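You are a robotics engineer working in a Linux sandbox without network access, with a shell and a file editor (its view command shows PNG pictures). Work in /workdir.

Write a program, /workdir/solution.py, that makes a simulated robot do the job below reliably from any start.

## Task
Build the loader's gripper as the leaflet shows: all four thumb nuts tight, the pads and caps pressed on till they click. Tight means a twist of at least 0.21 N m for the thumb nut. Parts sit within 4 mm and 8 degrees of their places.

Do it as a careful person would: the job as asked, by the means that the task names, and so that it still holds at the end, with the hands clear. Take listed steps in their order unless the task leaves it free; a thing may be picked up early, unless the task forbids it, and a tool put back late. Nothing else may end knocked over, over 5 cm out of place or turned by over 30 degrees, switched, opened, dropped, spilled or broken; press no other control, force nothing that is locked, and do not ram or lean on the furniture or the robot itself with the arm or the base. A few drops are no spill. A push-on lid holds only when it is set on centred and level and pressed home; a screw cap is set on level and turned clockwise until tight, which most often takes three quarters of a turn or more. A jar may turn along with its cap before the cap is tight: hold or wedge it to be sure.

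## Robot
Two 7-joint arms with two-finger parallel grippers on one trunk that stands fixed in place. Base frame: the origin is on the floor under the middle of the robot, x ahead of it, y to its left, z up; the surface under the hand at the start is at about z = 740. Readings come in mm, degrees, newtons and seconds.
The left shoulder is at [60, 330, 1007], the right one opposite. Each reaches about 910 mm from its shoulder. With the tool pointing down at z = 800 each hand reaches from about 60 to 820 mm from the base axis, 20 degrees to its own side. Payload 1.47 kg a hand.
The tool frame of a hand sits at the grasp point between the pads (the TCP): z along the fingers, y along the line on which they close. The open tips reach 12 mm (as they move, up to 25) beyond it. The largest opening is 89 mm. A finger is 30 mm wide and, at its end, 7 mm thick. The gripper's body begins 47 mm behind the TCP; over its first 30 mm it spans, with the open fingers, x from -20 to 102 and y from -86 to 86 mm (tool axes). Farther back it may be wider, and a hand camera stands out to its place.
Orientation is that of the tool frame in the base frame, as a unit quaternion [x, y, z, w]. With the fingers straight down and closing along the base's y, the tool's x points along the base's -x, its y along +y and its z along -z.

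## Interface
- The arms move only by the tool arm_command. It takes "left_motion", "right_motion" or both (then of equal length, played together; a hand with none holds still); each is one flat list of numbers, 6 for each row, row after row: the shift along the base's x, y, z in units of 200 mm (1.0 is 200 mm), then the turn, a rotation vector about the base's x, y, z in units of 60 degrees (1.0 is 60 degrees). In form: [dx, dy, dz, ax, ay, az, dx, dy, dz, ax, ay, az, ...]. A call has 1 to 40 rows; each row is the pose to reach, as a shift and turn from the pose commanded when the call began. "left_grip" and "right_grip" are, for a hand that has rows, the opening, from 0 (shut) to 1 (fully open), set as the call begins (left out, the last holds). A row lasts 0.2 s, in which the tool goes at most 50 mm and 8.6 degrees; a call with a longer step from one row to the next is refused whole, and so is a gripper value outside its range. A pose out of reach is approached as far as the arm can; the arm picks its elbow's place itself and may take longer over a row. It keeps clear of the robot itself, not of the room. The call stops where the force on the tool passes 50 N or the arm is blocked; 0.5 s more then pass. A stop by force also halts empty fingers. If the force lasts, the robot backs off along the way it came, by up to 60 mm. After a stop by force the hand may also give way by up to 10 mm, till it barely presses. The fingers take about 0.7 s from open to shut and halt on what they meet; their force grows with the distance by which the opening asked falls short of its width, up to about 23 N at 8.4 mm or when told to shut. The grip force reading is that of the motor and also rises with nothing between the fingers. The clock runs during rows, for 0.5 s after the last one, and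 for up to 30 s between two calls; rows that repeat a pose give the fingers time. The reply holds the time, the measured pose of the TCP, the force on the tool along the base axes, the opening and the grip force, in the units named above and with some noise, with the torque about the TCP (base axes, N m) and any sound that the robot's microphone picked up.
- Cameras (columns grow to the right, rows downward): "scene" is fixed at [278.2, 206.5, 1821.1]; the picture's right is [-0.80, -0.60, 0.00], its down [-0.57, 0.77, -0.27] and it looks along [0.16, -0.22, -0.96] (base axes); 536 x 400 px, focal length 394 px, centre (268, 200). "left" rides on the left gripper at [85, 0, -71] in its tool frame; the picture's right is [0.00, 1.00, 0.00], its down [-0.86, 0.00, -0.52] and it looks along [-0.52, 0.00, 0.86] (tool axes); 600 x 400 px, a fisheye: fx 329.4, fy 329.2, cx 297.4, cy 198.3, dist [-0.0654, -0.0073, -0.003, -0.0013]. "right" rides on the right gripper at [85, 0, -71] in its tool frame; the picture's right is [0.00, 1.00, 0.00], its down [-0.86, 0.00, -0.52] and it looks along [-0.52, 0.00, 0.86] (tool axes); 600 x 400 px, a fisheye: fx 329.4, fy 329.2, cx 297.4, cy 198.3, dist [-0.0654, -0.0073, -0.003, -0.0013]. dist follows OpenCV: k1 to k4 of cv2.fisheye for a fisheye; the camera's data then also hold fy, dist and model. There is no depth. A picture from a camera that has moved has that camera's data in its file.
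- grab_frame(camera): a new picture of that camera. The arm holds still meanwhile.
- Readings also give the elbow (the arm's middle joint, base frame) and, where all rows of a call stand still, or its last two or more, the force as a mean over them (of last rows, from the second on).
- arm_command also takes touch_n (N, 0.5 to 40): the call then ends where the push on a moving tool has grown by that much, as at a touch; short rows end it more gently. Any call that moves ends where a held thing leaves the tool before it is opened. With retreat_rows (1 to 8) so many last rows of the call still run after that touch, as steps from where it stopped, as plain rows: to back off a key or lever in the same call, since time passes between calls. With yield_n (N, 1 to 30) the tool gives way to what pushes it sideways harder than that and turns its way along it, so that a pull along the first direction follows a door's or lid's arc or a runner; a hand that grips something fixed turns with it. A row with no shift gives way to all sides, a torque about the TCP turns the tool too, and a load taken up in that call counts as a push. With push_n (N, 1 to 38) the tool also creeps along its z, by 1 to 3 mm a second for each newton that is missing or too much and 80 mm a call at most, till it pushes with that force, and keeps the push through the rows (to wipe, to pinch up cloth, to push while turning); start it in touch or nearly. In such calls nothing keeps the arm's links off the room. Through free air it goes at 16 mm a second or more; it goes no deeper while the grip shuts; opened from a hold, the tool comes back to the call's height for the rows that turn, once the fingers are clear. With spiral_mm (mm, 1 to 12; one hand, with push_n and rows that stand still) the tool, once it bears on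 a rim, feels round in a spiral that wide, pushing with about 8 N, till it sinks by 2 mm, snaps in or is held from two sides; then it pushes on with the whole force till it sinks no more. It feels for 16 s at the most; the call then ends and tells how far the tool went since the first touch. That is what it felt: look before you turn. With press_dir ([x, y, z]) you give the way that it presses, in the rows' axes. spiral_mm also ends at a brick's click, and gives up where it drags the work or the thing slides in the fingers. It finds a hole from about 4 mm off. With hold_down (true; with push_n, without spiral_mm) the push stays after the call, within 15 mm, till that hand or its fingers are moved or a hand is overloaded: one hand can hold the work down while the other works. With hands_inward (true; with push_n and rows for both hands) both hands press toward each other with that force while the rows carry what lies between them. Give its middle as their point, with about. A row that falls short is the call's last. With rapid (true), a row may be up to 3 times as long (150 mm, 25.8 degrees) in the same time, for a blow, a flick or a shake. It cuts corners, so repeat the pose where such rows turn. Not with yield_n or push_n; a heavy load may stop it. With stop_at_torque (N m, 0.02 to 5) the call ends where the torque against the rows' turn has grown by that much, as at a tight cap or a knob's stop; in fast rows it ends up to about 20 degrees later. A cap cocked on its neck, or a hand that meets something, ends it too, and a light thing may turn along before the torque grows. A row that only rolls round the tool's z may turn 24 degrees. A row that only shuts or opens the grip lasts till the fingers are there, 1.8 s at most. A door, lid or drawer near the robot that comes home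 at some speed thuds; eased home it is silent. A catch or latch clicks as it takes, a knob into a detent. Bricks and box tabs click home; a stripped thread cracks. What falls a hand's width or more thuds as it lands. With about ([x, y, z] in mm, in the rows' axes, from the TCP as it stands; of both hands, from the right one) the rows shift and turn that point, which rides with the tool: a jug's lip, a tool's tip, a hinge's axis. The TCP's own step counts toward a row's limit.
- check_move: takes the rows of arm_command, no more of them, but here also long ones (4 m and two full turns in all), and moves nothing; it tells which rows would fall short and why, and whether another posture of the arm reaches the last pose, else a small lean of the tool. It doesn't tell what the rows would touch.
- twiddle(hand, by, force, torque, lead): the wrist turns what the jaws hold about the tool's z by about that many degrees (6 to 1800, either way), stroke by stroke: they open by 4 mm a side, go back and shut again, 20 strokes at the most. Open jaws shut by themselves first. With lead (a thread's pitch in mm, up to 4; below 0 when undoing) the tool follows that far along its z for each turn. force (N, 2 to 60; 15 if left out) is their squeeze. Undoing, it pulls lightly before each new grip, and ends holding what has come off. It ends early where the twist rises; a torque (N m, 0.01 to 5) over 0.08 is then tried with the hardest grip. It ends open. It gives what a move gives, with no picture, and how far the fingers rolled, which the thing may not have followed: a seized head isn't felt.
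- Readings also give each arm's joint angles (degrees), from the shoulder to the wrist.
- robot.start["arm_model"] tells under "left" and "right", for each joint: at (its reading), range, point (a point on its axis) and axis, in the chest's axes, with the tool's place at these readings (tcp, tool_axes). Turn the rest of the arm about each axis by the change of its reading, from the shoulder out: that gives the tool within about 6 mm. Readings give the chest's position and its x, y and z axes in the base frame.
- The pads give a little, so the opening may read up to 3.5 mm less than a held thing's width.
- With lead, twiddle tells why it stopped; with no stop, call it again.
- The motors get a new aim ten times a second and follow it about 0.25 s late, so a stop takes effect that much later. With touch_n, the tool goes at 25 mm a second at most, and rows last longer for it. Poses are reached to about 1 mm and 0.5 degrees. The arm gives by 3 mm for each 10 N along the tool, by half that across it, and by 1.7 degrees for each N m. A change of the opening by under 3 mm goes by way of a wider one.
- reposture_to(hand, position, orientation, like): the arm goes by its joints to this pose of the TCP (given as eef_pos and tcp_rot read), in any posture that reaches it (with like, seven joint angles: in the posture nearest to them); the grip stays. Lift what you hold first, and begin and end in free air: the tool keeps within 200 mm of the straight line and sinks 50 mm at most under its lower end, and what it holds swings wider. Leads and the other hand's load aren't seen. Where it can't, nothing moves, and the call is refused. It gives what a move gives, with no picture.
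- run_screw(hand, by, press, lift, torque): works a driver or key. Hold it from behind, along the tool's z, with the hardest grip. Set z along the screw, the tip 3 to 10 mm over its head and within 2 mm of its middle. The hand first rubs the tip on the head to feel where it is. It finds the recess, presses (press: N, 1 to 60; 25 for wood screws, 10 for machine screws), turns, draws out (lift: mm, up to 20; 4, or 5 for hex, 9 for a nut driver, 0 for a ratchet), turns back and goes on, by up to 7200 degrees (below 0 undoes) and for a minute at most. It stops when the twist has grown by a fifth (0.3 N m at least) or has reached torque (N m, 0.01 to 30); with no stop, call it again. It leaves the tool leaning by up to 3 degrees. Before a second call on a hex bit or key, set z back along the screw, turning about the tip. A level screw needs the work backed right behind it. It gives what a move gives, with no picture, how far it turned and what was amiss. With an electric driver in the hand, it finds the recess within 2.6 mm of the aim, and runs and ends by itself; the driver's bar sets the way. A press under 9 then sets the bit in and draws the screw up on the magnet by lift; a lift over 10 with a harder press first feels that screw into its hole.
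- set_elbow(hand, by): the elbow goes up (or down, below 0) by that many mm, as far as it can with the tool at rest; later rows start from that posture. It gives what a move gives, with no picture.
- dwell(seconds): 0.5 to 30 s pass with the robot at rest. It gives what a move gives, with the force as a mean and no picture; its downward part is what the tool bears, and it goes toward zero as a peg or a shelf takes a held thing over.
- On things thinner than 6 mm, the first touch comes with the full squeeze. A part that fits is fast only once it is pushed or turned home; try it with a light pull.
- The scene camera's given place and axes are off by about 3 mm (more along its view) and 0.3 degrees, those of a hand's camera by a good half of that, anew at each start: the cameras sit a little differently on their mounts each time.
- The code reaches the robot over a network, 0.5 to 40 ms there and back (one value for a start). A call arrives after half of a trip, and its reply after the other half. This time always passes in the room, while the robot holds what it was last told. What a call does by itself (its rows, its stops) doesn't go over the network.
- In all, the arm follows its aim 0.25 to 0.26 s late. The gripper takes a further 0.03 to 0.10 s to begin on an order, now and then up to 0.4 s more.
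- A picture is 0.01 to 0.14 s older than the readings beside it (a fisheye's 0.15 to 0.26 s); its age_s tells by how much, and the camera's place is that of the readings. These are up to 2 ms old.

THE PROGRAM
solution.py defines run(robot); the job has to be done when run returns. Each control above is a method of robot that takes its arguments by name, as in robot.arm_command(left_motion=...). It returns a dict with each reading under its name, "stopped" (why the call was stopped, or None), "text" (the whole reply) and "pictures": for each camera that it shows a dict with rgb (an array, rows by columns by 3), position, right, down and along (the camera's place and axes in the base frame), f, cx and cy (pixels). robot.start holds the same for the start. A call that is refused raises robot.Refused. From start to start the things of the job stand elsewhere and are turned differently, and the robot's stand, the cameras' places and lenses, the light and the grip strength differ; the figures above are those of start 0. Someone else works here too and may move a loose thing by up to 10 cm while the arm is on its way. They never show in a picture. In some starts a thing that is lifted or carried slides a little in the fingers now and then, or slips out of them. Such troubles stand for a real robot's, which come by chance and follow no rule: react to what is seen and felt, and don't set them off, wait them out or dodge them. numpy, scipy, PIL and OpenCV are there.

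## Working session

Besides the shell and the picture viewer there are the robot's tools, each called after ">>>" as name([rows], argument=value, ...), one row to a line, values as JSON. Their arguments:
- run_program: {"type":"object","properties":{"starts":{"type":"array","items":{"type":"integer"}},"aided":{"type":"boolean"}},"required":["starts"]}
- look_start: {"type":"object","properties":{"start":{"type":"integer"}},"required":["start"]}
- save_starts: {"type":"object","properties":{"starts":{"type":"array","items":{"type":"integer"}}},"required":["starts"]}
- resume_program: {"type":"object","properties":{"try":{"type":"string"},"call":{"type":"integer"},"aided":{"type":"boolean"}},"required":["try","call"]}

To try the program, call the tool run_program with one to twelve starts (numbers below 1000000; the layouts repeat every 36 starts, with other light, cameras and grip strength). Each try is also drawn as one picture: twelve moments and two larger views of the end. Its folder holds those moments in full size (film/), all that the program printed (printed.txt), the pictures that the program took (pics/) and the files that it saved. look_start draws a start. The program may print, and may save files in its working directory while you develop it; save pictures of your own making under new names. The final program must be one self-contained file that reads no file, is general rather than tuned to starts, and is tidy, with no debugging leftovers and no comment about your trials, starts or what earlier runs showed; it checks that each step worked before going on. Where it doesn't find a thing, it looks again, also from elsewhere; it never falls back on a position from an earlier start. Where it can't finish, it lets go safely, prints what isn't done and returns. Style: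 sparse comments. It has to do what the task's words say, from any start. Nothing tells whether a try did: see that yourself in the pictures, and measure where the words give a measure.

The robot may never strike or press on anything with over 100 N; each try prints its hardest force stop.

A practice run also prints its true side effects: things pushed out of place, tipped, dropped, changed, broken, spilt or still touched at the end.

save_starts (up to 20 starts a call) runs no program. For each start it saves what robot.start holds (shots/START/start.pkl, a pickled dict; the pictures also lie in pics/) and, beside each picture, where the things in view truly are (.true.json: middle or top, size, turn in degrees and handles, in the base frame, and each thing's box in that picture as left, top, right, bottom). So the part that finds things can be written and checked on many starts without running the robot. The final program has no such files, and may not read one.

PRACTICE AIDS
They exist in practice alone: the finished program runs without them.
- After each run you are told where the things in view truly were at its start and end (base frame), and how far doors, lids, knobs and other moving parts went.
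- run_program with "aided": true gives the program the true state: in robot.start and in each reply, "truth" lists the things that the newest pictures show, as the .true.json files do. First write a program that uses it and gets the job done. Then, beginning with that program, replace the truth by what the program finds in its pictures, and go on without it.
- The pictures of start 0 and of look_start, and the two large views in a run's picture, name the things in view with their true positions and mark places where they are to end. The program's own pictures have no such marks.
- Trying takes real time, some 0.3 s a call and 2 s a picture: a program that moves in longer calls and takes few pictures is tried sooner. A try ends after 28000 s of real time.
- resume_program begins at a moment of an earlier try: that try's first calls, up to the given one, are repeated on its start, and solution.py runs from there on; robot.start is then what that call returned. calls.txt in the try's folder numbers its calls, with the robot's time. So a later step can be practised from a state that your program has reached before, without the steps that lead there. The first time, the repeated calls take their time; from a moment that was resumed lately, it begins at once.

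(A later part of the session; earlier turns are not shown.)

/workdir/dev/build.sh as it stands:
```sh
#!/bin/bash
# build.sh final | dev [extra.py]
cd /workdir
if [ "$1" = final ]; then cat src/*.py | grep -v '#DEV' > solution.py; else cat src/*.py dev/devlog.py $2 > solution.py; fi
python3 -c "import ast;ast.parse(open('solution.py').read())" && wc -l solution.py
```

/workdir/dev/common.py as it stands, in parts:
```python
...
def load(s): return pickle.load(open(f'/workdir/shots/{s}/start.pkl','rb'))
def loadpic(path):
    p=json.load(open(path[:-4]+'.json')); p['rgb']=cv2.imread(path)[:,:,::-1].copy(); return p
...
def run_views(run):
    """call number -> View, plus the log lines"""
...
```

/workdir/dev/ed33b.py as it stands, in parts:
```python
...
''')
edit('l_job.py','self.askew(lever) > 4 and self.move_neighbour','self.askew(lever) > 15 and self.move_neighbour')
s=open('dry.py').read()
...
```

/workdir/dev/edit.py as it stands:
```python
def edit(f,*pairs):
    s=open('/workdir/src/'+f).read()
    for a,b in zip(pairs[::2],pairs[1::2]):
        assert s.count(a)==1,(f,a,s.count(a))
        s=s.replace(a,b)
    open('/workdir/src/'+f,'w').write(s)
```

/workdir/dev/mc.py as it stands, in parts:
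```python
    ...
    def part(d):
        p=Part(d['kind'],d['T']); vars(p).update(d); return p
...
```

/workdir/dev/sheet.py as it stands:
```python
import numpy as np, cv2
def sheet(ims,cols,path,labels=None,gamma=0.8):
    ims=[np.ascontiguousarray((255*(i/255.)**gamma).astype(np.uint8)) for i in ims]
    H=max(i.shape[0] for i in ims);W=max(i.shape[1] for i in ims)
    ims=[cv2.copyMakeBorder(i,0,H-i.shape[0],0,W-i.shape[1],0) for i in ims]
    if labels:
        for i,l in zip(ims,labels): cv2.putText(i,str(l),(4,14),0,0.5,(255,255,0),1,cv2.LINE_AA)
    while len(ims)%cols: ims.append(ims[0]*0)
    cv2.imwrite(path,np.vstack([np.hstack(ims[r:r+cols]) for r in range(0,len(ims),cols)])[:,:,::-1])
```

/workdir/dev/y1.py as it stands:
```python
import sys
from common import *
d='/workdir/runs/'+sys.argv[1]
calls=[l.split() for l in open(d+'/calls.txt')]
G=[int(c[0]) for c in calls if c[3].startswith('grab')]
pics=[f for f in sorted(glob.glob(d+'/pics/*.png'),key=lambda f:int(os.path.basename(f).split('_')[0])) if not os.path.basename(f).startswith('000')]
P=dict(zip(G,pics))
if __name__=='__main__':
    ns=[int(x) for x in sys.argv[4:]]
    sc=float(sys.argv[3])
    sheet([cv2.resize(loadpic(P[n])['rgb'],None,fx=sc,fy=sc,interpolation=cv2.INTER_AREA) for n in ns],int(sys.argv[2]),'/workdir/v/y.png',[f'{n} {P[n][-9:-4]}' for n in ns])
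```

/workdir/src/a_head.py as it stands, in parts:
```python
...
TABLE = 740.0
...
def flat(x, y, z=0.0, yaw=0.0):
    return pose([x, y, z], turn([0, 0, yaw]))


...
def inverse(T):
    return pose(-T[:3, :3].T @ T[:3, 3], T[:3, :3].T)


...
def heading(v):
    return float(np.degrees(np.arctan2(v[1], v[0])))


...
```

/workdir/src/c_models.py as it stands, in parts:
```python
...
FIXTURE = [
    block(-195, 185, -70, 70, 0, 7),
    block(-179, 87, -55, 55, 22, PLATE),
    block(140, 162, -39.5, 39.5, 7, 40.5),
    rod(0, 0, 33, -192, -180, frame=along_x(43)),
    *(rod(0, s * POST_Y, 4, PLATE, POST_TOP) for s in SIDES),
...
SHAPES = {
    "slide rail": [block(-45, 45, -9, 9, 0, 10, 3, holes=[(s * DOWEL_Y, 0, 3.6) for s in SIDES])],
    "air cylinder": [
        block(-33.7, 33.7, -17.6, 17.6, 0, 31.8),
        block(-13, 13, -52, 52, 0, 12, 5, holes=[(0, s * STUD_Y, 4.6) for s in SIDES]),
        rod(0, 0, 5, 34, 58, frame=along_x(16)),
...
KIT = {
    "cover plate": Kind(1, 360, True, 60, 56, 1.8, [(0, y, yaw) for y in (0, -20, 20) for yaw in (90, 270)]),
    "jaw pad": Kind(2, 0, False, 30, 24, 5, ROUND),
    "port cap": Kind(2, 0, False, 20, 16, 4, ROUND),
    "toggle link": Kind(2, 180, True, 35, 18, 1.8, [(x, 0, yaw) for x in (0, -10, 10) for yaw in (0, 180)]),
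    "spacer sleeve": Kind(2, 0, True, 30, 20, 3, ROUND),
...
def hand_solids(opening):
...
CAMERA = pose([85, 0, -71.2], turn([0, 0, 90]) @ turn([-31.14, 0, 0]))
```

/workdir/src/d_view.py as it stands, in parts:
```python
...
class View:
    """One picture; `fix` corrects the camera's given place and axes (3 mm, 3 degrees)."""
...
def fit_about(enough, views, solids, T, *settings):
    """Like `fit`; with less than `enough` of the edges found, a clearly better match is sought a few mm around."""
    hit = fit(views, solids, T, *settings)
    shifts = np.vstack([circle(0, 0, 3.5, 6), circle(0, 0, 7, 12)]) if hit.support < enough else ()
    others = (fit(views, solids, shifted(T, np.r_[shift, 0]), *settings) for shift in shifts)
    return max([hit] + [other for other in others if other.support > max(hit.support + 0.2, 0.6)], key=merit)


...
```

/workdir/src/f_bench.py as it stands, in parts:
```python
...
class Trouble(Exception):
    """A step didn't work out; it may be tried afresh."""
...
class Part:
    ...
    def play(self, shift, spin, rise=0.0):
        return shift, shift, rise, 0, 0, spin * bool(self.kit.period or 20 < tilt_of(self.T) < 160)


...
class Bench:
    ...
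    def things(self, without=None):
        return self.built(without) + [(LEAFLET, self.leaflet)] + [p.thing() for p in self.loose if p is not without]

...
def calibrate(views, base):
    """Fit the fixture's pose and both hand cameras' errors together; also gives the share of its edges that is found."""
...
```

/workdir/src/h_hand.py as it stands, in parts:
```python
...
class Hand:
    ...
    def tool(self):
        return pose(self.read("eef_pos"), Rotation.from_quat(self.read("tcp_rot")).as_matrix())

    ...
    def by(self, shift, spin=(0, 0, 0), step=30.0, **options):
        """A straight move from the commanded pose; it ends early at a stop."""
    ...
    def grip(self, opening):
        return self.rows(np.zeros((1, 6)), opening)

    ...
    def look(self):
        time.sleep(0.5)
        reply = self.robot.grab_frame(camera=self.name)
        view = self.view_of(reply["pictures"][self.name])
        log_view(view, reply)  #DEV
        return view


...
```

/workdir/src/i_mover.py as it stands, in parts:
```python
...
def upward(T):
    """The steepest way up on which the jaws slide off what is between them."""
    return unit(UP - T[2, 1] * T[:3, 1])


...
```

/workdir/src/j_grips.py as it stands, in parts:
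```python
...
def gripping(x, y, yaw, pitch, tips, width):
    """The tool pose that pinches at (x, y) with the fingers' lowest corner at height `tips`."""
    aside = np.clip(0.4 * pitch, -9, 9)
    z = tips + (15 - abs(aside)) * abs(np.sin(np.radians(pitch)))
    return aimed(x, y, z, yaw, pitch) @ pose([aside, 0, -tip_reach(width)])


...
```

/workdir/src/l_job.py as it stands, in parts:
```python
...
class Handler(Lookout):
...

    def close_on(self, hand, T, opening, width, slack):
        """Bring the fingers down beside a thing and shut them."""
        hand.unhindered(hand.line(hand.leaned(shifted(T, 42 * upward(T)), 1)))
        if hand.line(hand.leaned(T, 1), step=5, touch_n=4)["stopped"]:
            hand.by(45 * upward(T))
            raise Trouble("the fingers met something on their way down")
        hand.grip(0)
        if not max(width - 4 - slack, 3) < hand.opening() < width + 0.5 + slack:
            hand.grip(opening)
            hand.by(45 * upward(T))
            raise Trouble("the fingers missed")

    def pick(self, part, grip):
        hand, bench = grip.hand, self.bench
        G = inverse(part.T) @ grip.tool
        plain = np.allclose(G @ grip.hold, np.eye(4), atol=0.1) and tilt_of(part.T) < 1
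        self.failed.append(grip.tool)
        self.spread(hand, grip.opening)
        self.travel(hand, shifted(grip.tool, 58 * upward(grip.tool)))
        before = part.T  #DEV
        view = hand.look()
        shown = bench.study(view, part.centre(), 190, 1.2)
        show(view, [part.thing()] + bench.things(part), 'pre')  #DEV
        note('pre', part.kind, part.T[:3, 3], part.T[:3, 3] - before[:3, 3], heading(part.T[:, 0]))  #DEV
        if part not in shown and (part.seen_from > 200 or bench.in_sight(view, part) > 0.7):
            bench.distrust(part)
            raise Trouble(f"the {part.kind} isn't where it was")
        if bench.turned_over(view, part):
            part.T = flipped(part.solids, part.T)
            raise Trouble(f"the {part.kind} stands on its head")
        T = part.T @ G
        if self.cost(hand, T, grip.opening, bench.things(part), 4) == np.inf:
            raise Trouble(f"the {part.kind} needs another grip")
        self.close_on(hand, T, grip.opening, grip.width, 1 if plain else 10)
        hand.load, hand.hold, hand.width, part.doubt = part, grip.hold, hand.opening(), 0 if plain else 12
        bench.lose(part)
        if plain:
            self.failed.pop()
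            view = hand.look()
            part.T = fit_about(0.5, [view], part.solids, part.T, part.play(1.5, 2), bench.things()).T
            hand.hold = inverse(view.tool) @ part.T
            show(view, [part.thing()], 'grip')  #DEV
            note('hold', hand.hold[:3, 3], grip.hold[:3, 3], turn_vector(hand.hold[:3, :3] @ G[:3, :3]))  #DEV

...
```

View /workdir/v/y.png

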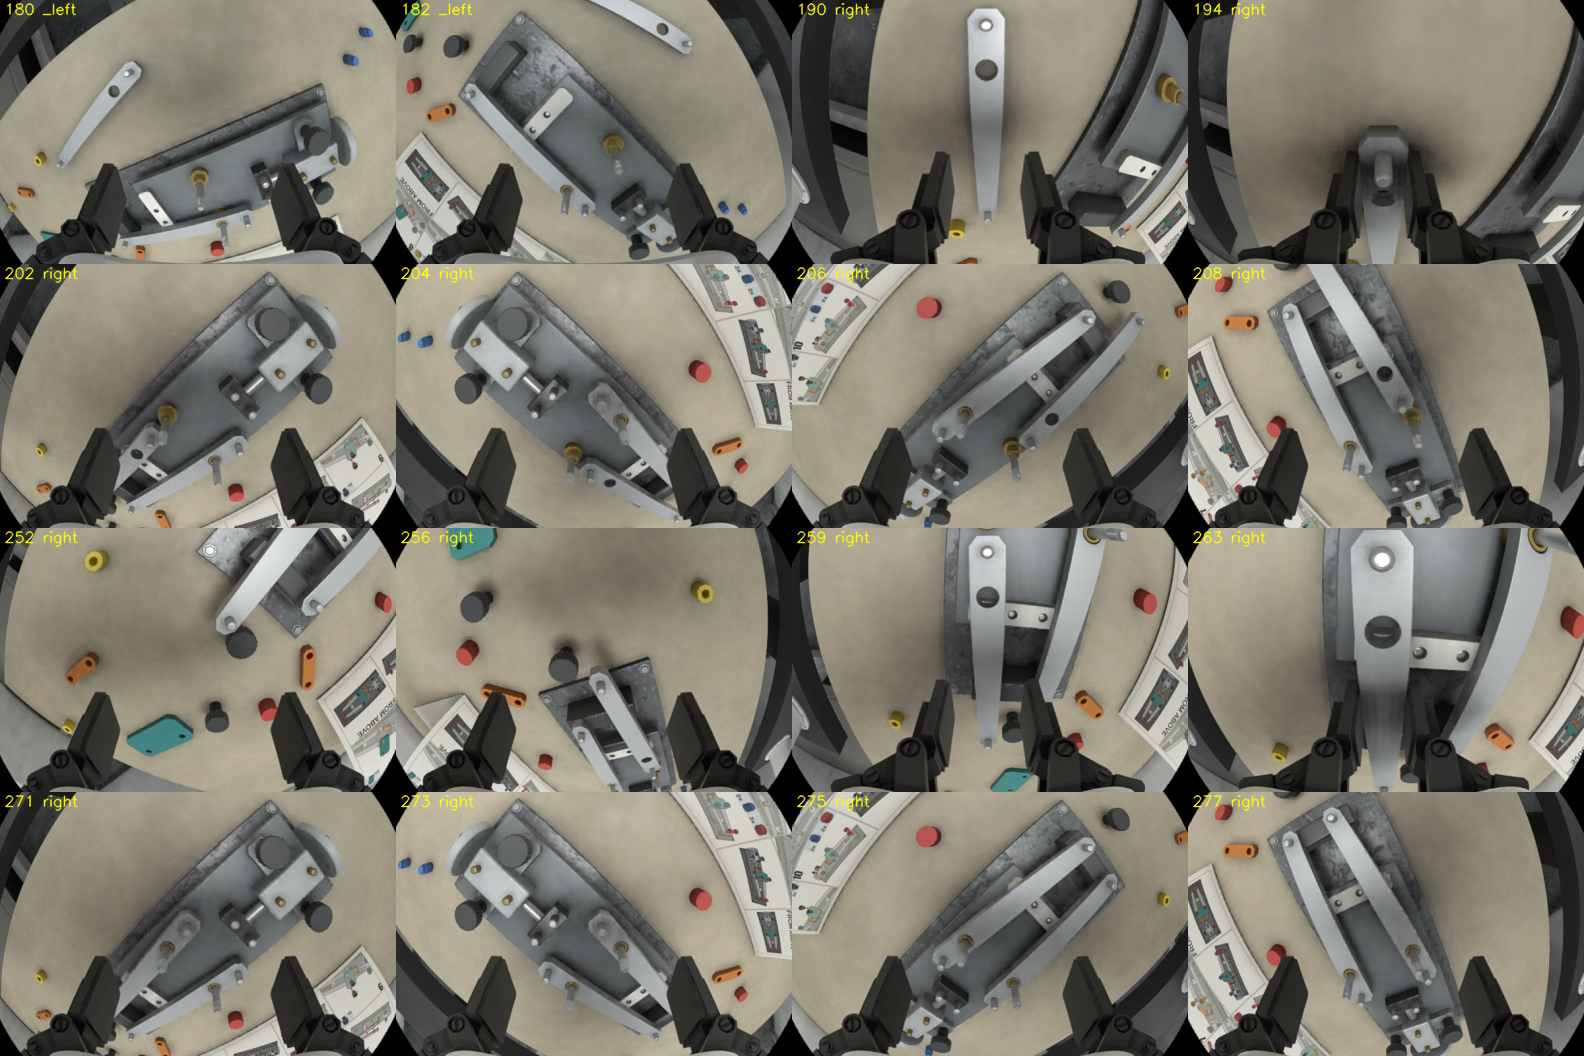

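```bash
cd /workdir/dev; export OMP_NUM_THREADS=1; cat > y12.py <<'E'
from common import *
ims=[];L=[]
for run,n in (('029_start9006',235),('029_start9028',269),('029_start9019',203),('029_start9008',305)):
    V,lines=run_views(run)
    i=[k for k,l in enumerate(lines) if l.startswith(f'  #{n} look')][0]
    print(run,[l[:70] for l in lines[i-7:i+22] if not l.startswith('  #')])
    ims.append(cv2.resize(V[n].rgb,None,fx=.7,fy=.7)); L.append(run[-4:])
sheet(ims,4,'/workdir/v/y.png',L)
E
python3 y12.py; cd ../runs; cat 0{20,21,23}*/log.txt | awk '/^pre/{k=$2" "$3} /^hold/ && $NF+0>0 && $NF !~ /\]/{print k,$NF}' | sort -k1,2 -k3n | awk '{k=$1" "$2; n[k]++; if(n[k]<=6) s[k]=s[k]" "$3} END{for(k in n) print k,n[k],s[k]}'
```

```text
029_start9006 ['pre finger lever [428.55, -149.04, 740.0] [0.6, 0.02, 0.0] 93.31', 'hold [44.16, -1.06, 26.62] [45.0, 0.0, 27.03] [0.07, 0.03, -0.19] 0.34', 'SEAT finger lever 10.86', 'slide [0.04, -0.04, -6.77] 0.38', 'SEAT finger lever 0.56']
029_start9028 ['pre finger lever [501.79, -25.86, 740.0] [-0.39, -0.34, 0.0] -90.58', 'hold [45.84, 1.36, 25.93] [45.0, 0.0, 27.03] [-0.18, -0.1, 0.26] 0.3', 'SEAT finger lever 0.93', 'lever [-0.48, 35.08] -5.18 0.85', 'seated finger lever [-0.06, 0.03, -0.42] [-0.51, 35.02] -5.16 0.87 110', '== 283 finger lever real 959.28 cpu 67.52', 'choose finger lever [459.74, 172.95, 740.0] right True 1.58 39.5 tilt ']
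029_start9019 ['pre flanged bush [599.35, 259.9, 740.0] [0.01, -0.03, 0.0] 0.0', 'over flanged bush [39, -4]', 'hold [-0.21, 0.46, 26.87] [0.0, 0.0, 27.06] [-0.04, -0.02, -0.02] 0.12', 'SEAT flanged bush 60.83', 'slide [0.05, -0.08, 0.73] 0.33', 'SEAT flanged bush -0.37']
029_start9008 ['pre finger lever [284.31, 373.24, 740.0] [-1.26, -1.4, 0.0] 89.95', 'hold [-84.48, -0.09, 27.61] [-85.0, 0.0, 27.03] [-0.04, 0.0, 0.07] 0.6', 'SEAT finger lever 6.73', 'slide [-0.06, -0.01, -0.6] 0.31', 'SEAT finger lever 6.49', 'SEAT finger lever -0.77']
jaw pad 79  0.57 0.63 0.65 0.67 0.69 0.69
port cap 74  0.62 0.63 0.65 0.66 0.66 0.67
spacer sleeve 80  0.65 0.65 0.65 0.65 0.66 0.68
finger lever 73  0.32 0.38 0.7 0.76 0.77 0.77
air cylinder 37  0.61 0.62 0.62 0.63 0.63 0.63
thumb nut 172  0.56 0.61 0.62 0.66 0.67 0.68
cover plate 44  0.5 0.6 0.62 0.63 0.66 0.67
slide rail 41  0.69 0.73 0.75 0.77 0.77 0.78
flanged bush 75  0.27 0.45 0.46 0.49 0.5 0.5
toggle link 87  0.65 0.67 0.7 0.73 0.73 0.73
```

View /workdir/v/y.png

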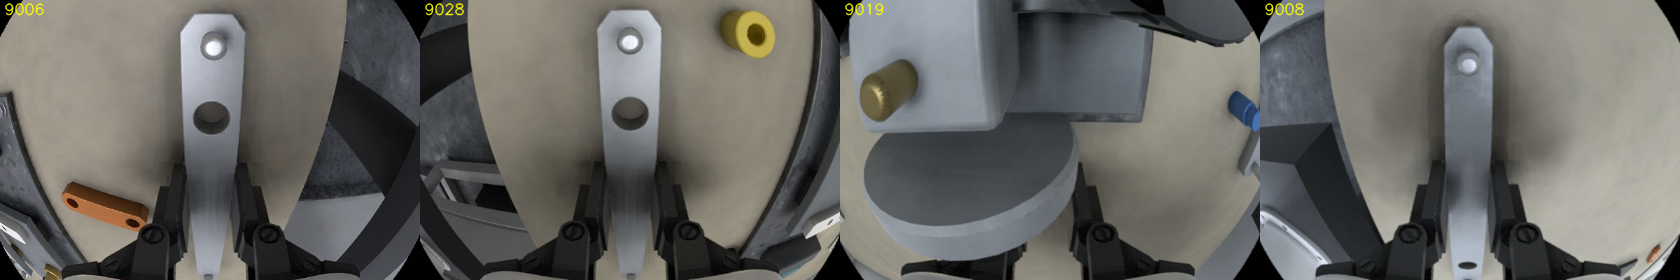

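```bash
cd /workdir/dev; export OMP_NUM_THREADS=1; cat > ed36.py <<'E'
from edit import edit
edit('l_job.py','''            self.failed.pop()
            view = hand.look()
            part.T = fit_about(0.5, [view], part.solids, part.T, part.play(1.5, 2), bench.things()).T
''','''            view = hand.look()
            part.T, support, _ = fit_about(0.5, [view], part.solids, part.T, part.play(1.5, 2), bench.things())
            if part.kit.period and support < 0.42 and len(self.failed) < 4:
                hand.load = None
                self.back_off(hand, T, grip.opening, f"the {part.kind} sits wrongly in the fingers")
            self.failed.pop()
''','''    def close_on(self, hand, T, opening, width, slack):
''','''    def back_off(self, hand, T, opening, why):
        hand.grip(opening)
        hand.by(45 * upward(T))
        raise Trouble(why)

    def close_on(self, hand, T, opening, width, slack):
''','''            hand.grip(opening)
            hand.by(45 * upward(T))
            raise Trouble("the fingers missed")
''','''            self.back_off(hand, T, opening, "the fingers missed")
''')
E
python3 ed36.py; sed -n '28,80p' ../src/l_job.py | grep -v '#DEV'; cat > y13.py <<'E'
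import sys
sys.argv=['x','035_start12418']
from y1 import *
def V(n,w=88.5):
    f=P[n]; name=f[:-4].split('_')[-1]; v=View(loadpic(f),fix.get(name,np.zeros(6))); v.name=name; v.tool=v.given@inverse(CAMERA); v.covers=[(hand_solids(w),v.tool)]; return v
fix={}
base,fix,sup=calibrate([V(n) for n in G[:8]],pickle.load(open('layouts/34.pkl','rb'))['base'])
for n in (170,194,263):
    v=V(n,22); best=[]
    for x,y,yaw in KIT['finger lever'].grips:
        T=v.tool@inverse(gripping(x,y,yaw,0,1.8,23.5)); T=flat(*T[:2,3],round(T[2,3]) if n==263 else TABLE,heading(T[:,0]))
        best.append(round(fit_about(0.5,[v],SHAPES['finger lever'],T,(1.5,1.5,0,0,0,2),[(FIXTURE,base)]).support,2))
    print(n,best)
E
python3 y13.py; timeout 100 python3 mc.py plain 12 | cut -c1-200
```

```text
    def back_off(self, hand, T, opening, why):
        hand.grip(opening)
        hand.by(45 * upward(T))
        raise Trouble(why)

    def close_on(self, hand, T, opening, width, slack):
        """Bring the fingers down beside a thing and shut them."""
        hand.unhindered(hand.line(hand.leaned(shifted(T, 42 * upward(T)), 1)))
        if hand.line(hand.leaned(T, 1), step=5, touch_n=4)["stopped"]:
            hand.by(45 * upward(T))
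            raise Trouble("the fingers met something on their way down")
        hand.grip(0)
        if not max(width - 4 - slack, 3) < hand.opening() < width + 0.5 + slack:
            self.back_off(hand, T, opening, "the fingers missed")

    def pick(self, part, grip):
        hand, bench = grip.hand, self.bench
        G = inverse(part.T) @ grip.tool
        plain = np.allclose(G @ grip.hold, np.eye(4), atol=0.1) and tilt_of(part.T) < 1
        self.failed.append(grip.tool)
        self.spread(hand, grip.opening)
        self.travel(hand, shifted(grip.tool, 58 * upward(grip.tool)))
        view = hand.look()
        shown = bench.study(view, part.centre(), 190, 1.2)
        if part not in shown and (part.seen_from > 200 or bench.in_sight(view, part) > 0.7):
            bench.distrust(part)
            raise Trouble(f"the {part.kind} isn't where it was")
        if bench.turned_over(view, part):
            part.T = flipped(part.solids, part.T)
            raise Trouble(f"the {part.kind} stands on its head")
        T = part.T @ G
        if self.cost(hand, T, grip.opening, bench.things(part), 4) == np.inf:
            raise Trouble(f"the {part.kind} needs another grip")
        self.close_on(hand, T, grip.opening, grip.width, 1 if plain else 10)
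        hand.load, hand.hold, hand.width, part.doubt = part, grip.hold, hand.opening(), 0 if plain else 12
        bench.lose(part)
        if plain:
            view = hand.look()
            part.T, support, _ = fit_about(0.5, [view], part.solids, part.T, part.play(1.5, 2), bench.things())
            if part.kit.period and support < 0.42 and len(self.failed) < 4:
                hand.load = None
                self.back_off(hand, T, grip.opening, f"the {part.kind} sits wrongly in the fingers")
            self.failed.pop()
            hand.hold = inverse(view.tool) @ part.T

    def foot(self, hand):
        return (hand.tool() @ hand.hold)[2, 3]
170 [0.15, 0.98, 0.14, 0.42, 0.18, 0.35, 0.1, 0.27]
194 [0.1, 0.21, 0.14, 0.18, 0.13, 0.16, 0.11, 0.12]
263 [0.73, 0.2, 0.41, 0.18, 0.4, 0.24, 0.26, 0.17]
12 22s ['toggle link:r0deg [ 440. -225.]->[364. -75.]', 'thumb nut:r0deg [ 767. -310.]->[ 664. -355.]']
```

```bash
cd /workdir; dev/build.sh final; python3 dev/lint.py; grep -nE "open\(|note\(|show\(|pickle|truth|DEV" solution.py; cp solution.py old/solution_036.py; rm -rf old/src_036; cp -r src old/src_036
```

```text
2168 solution.py
unused def run
145 []
```

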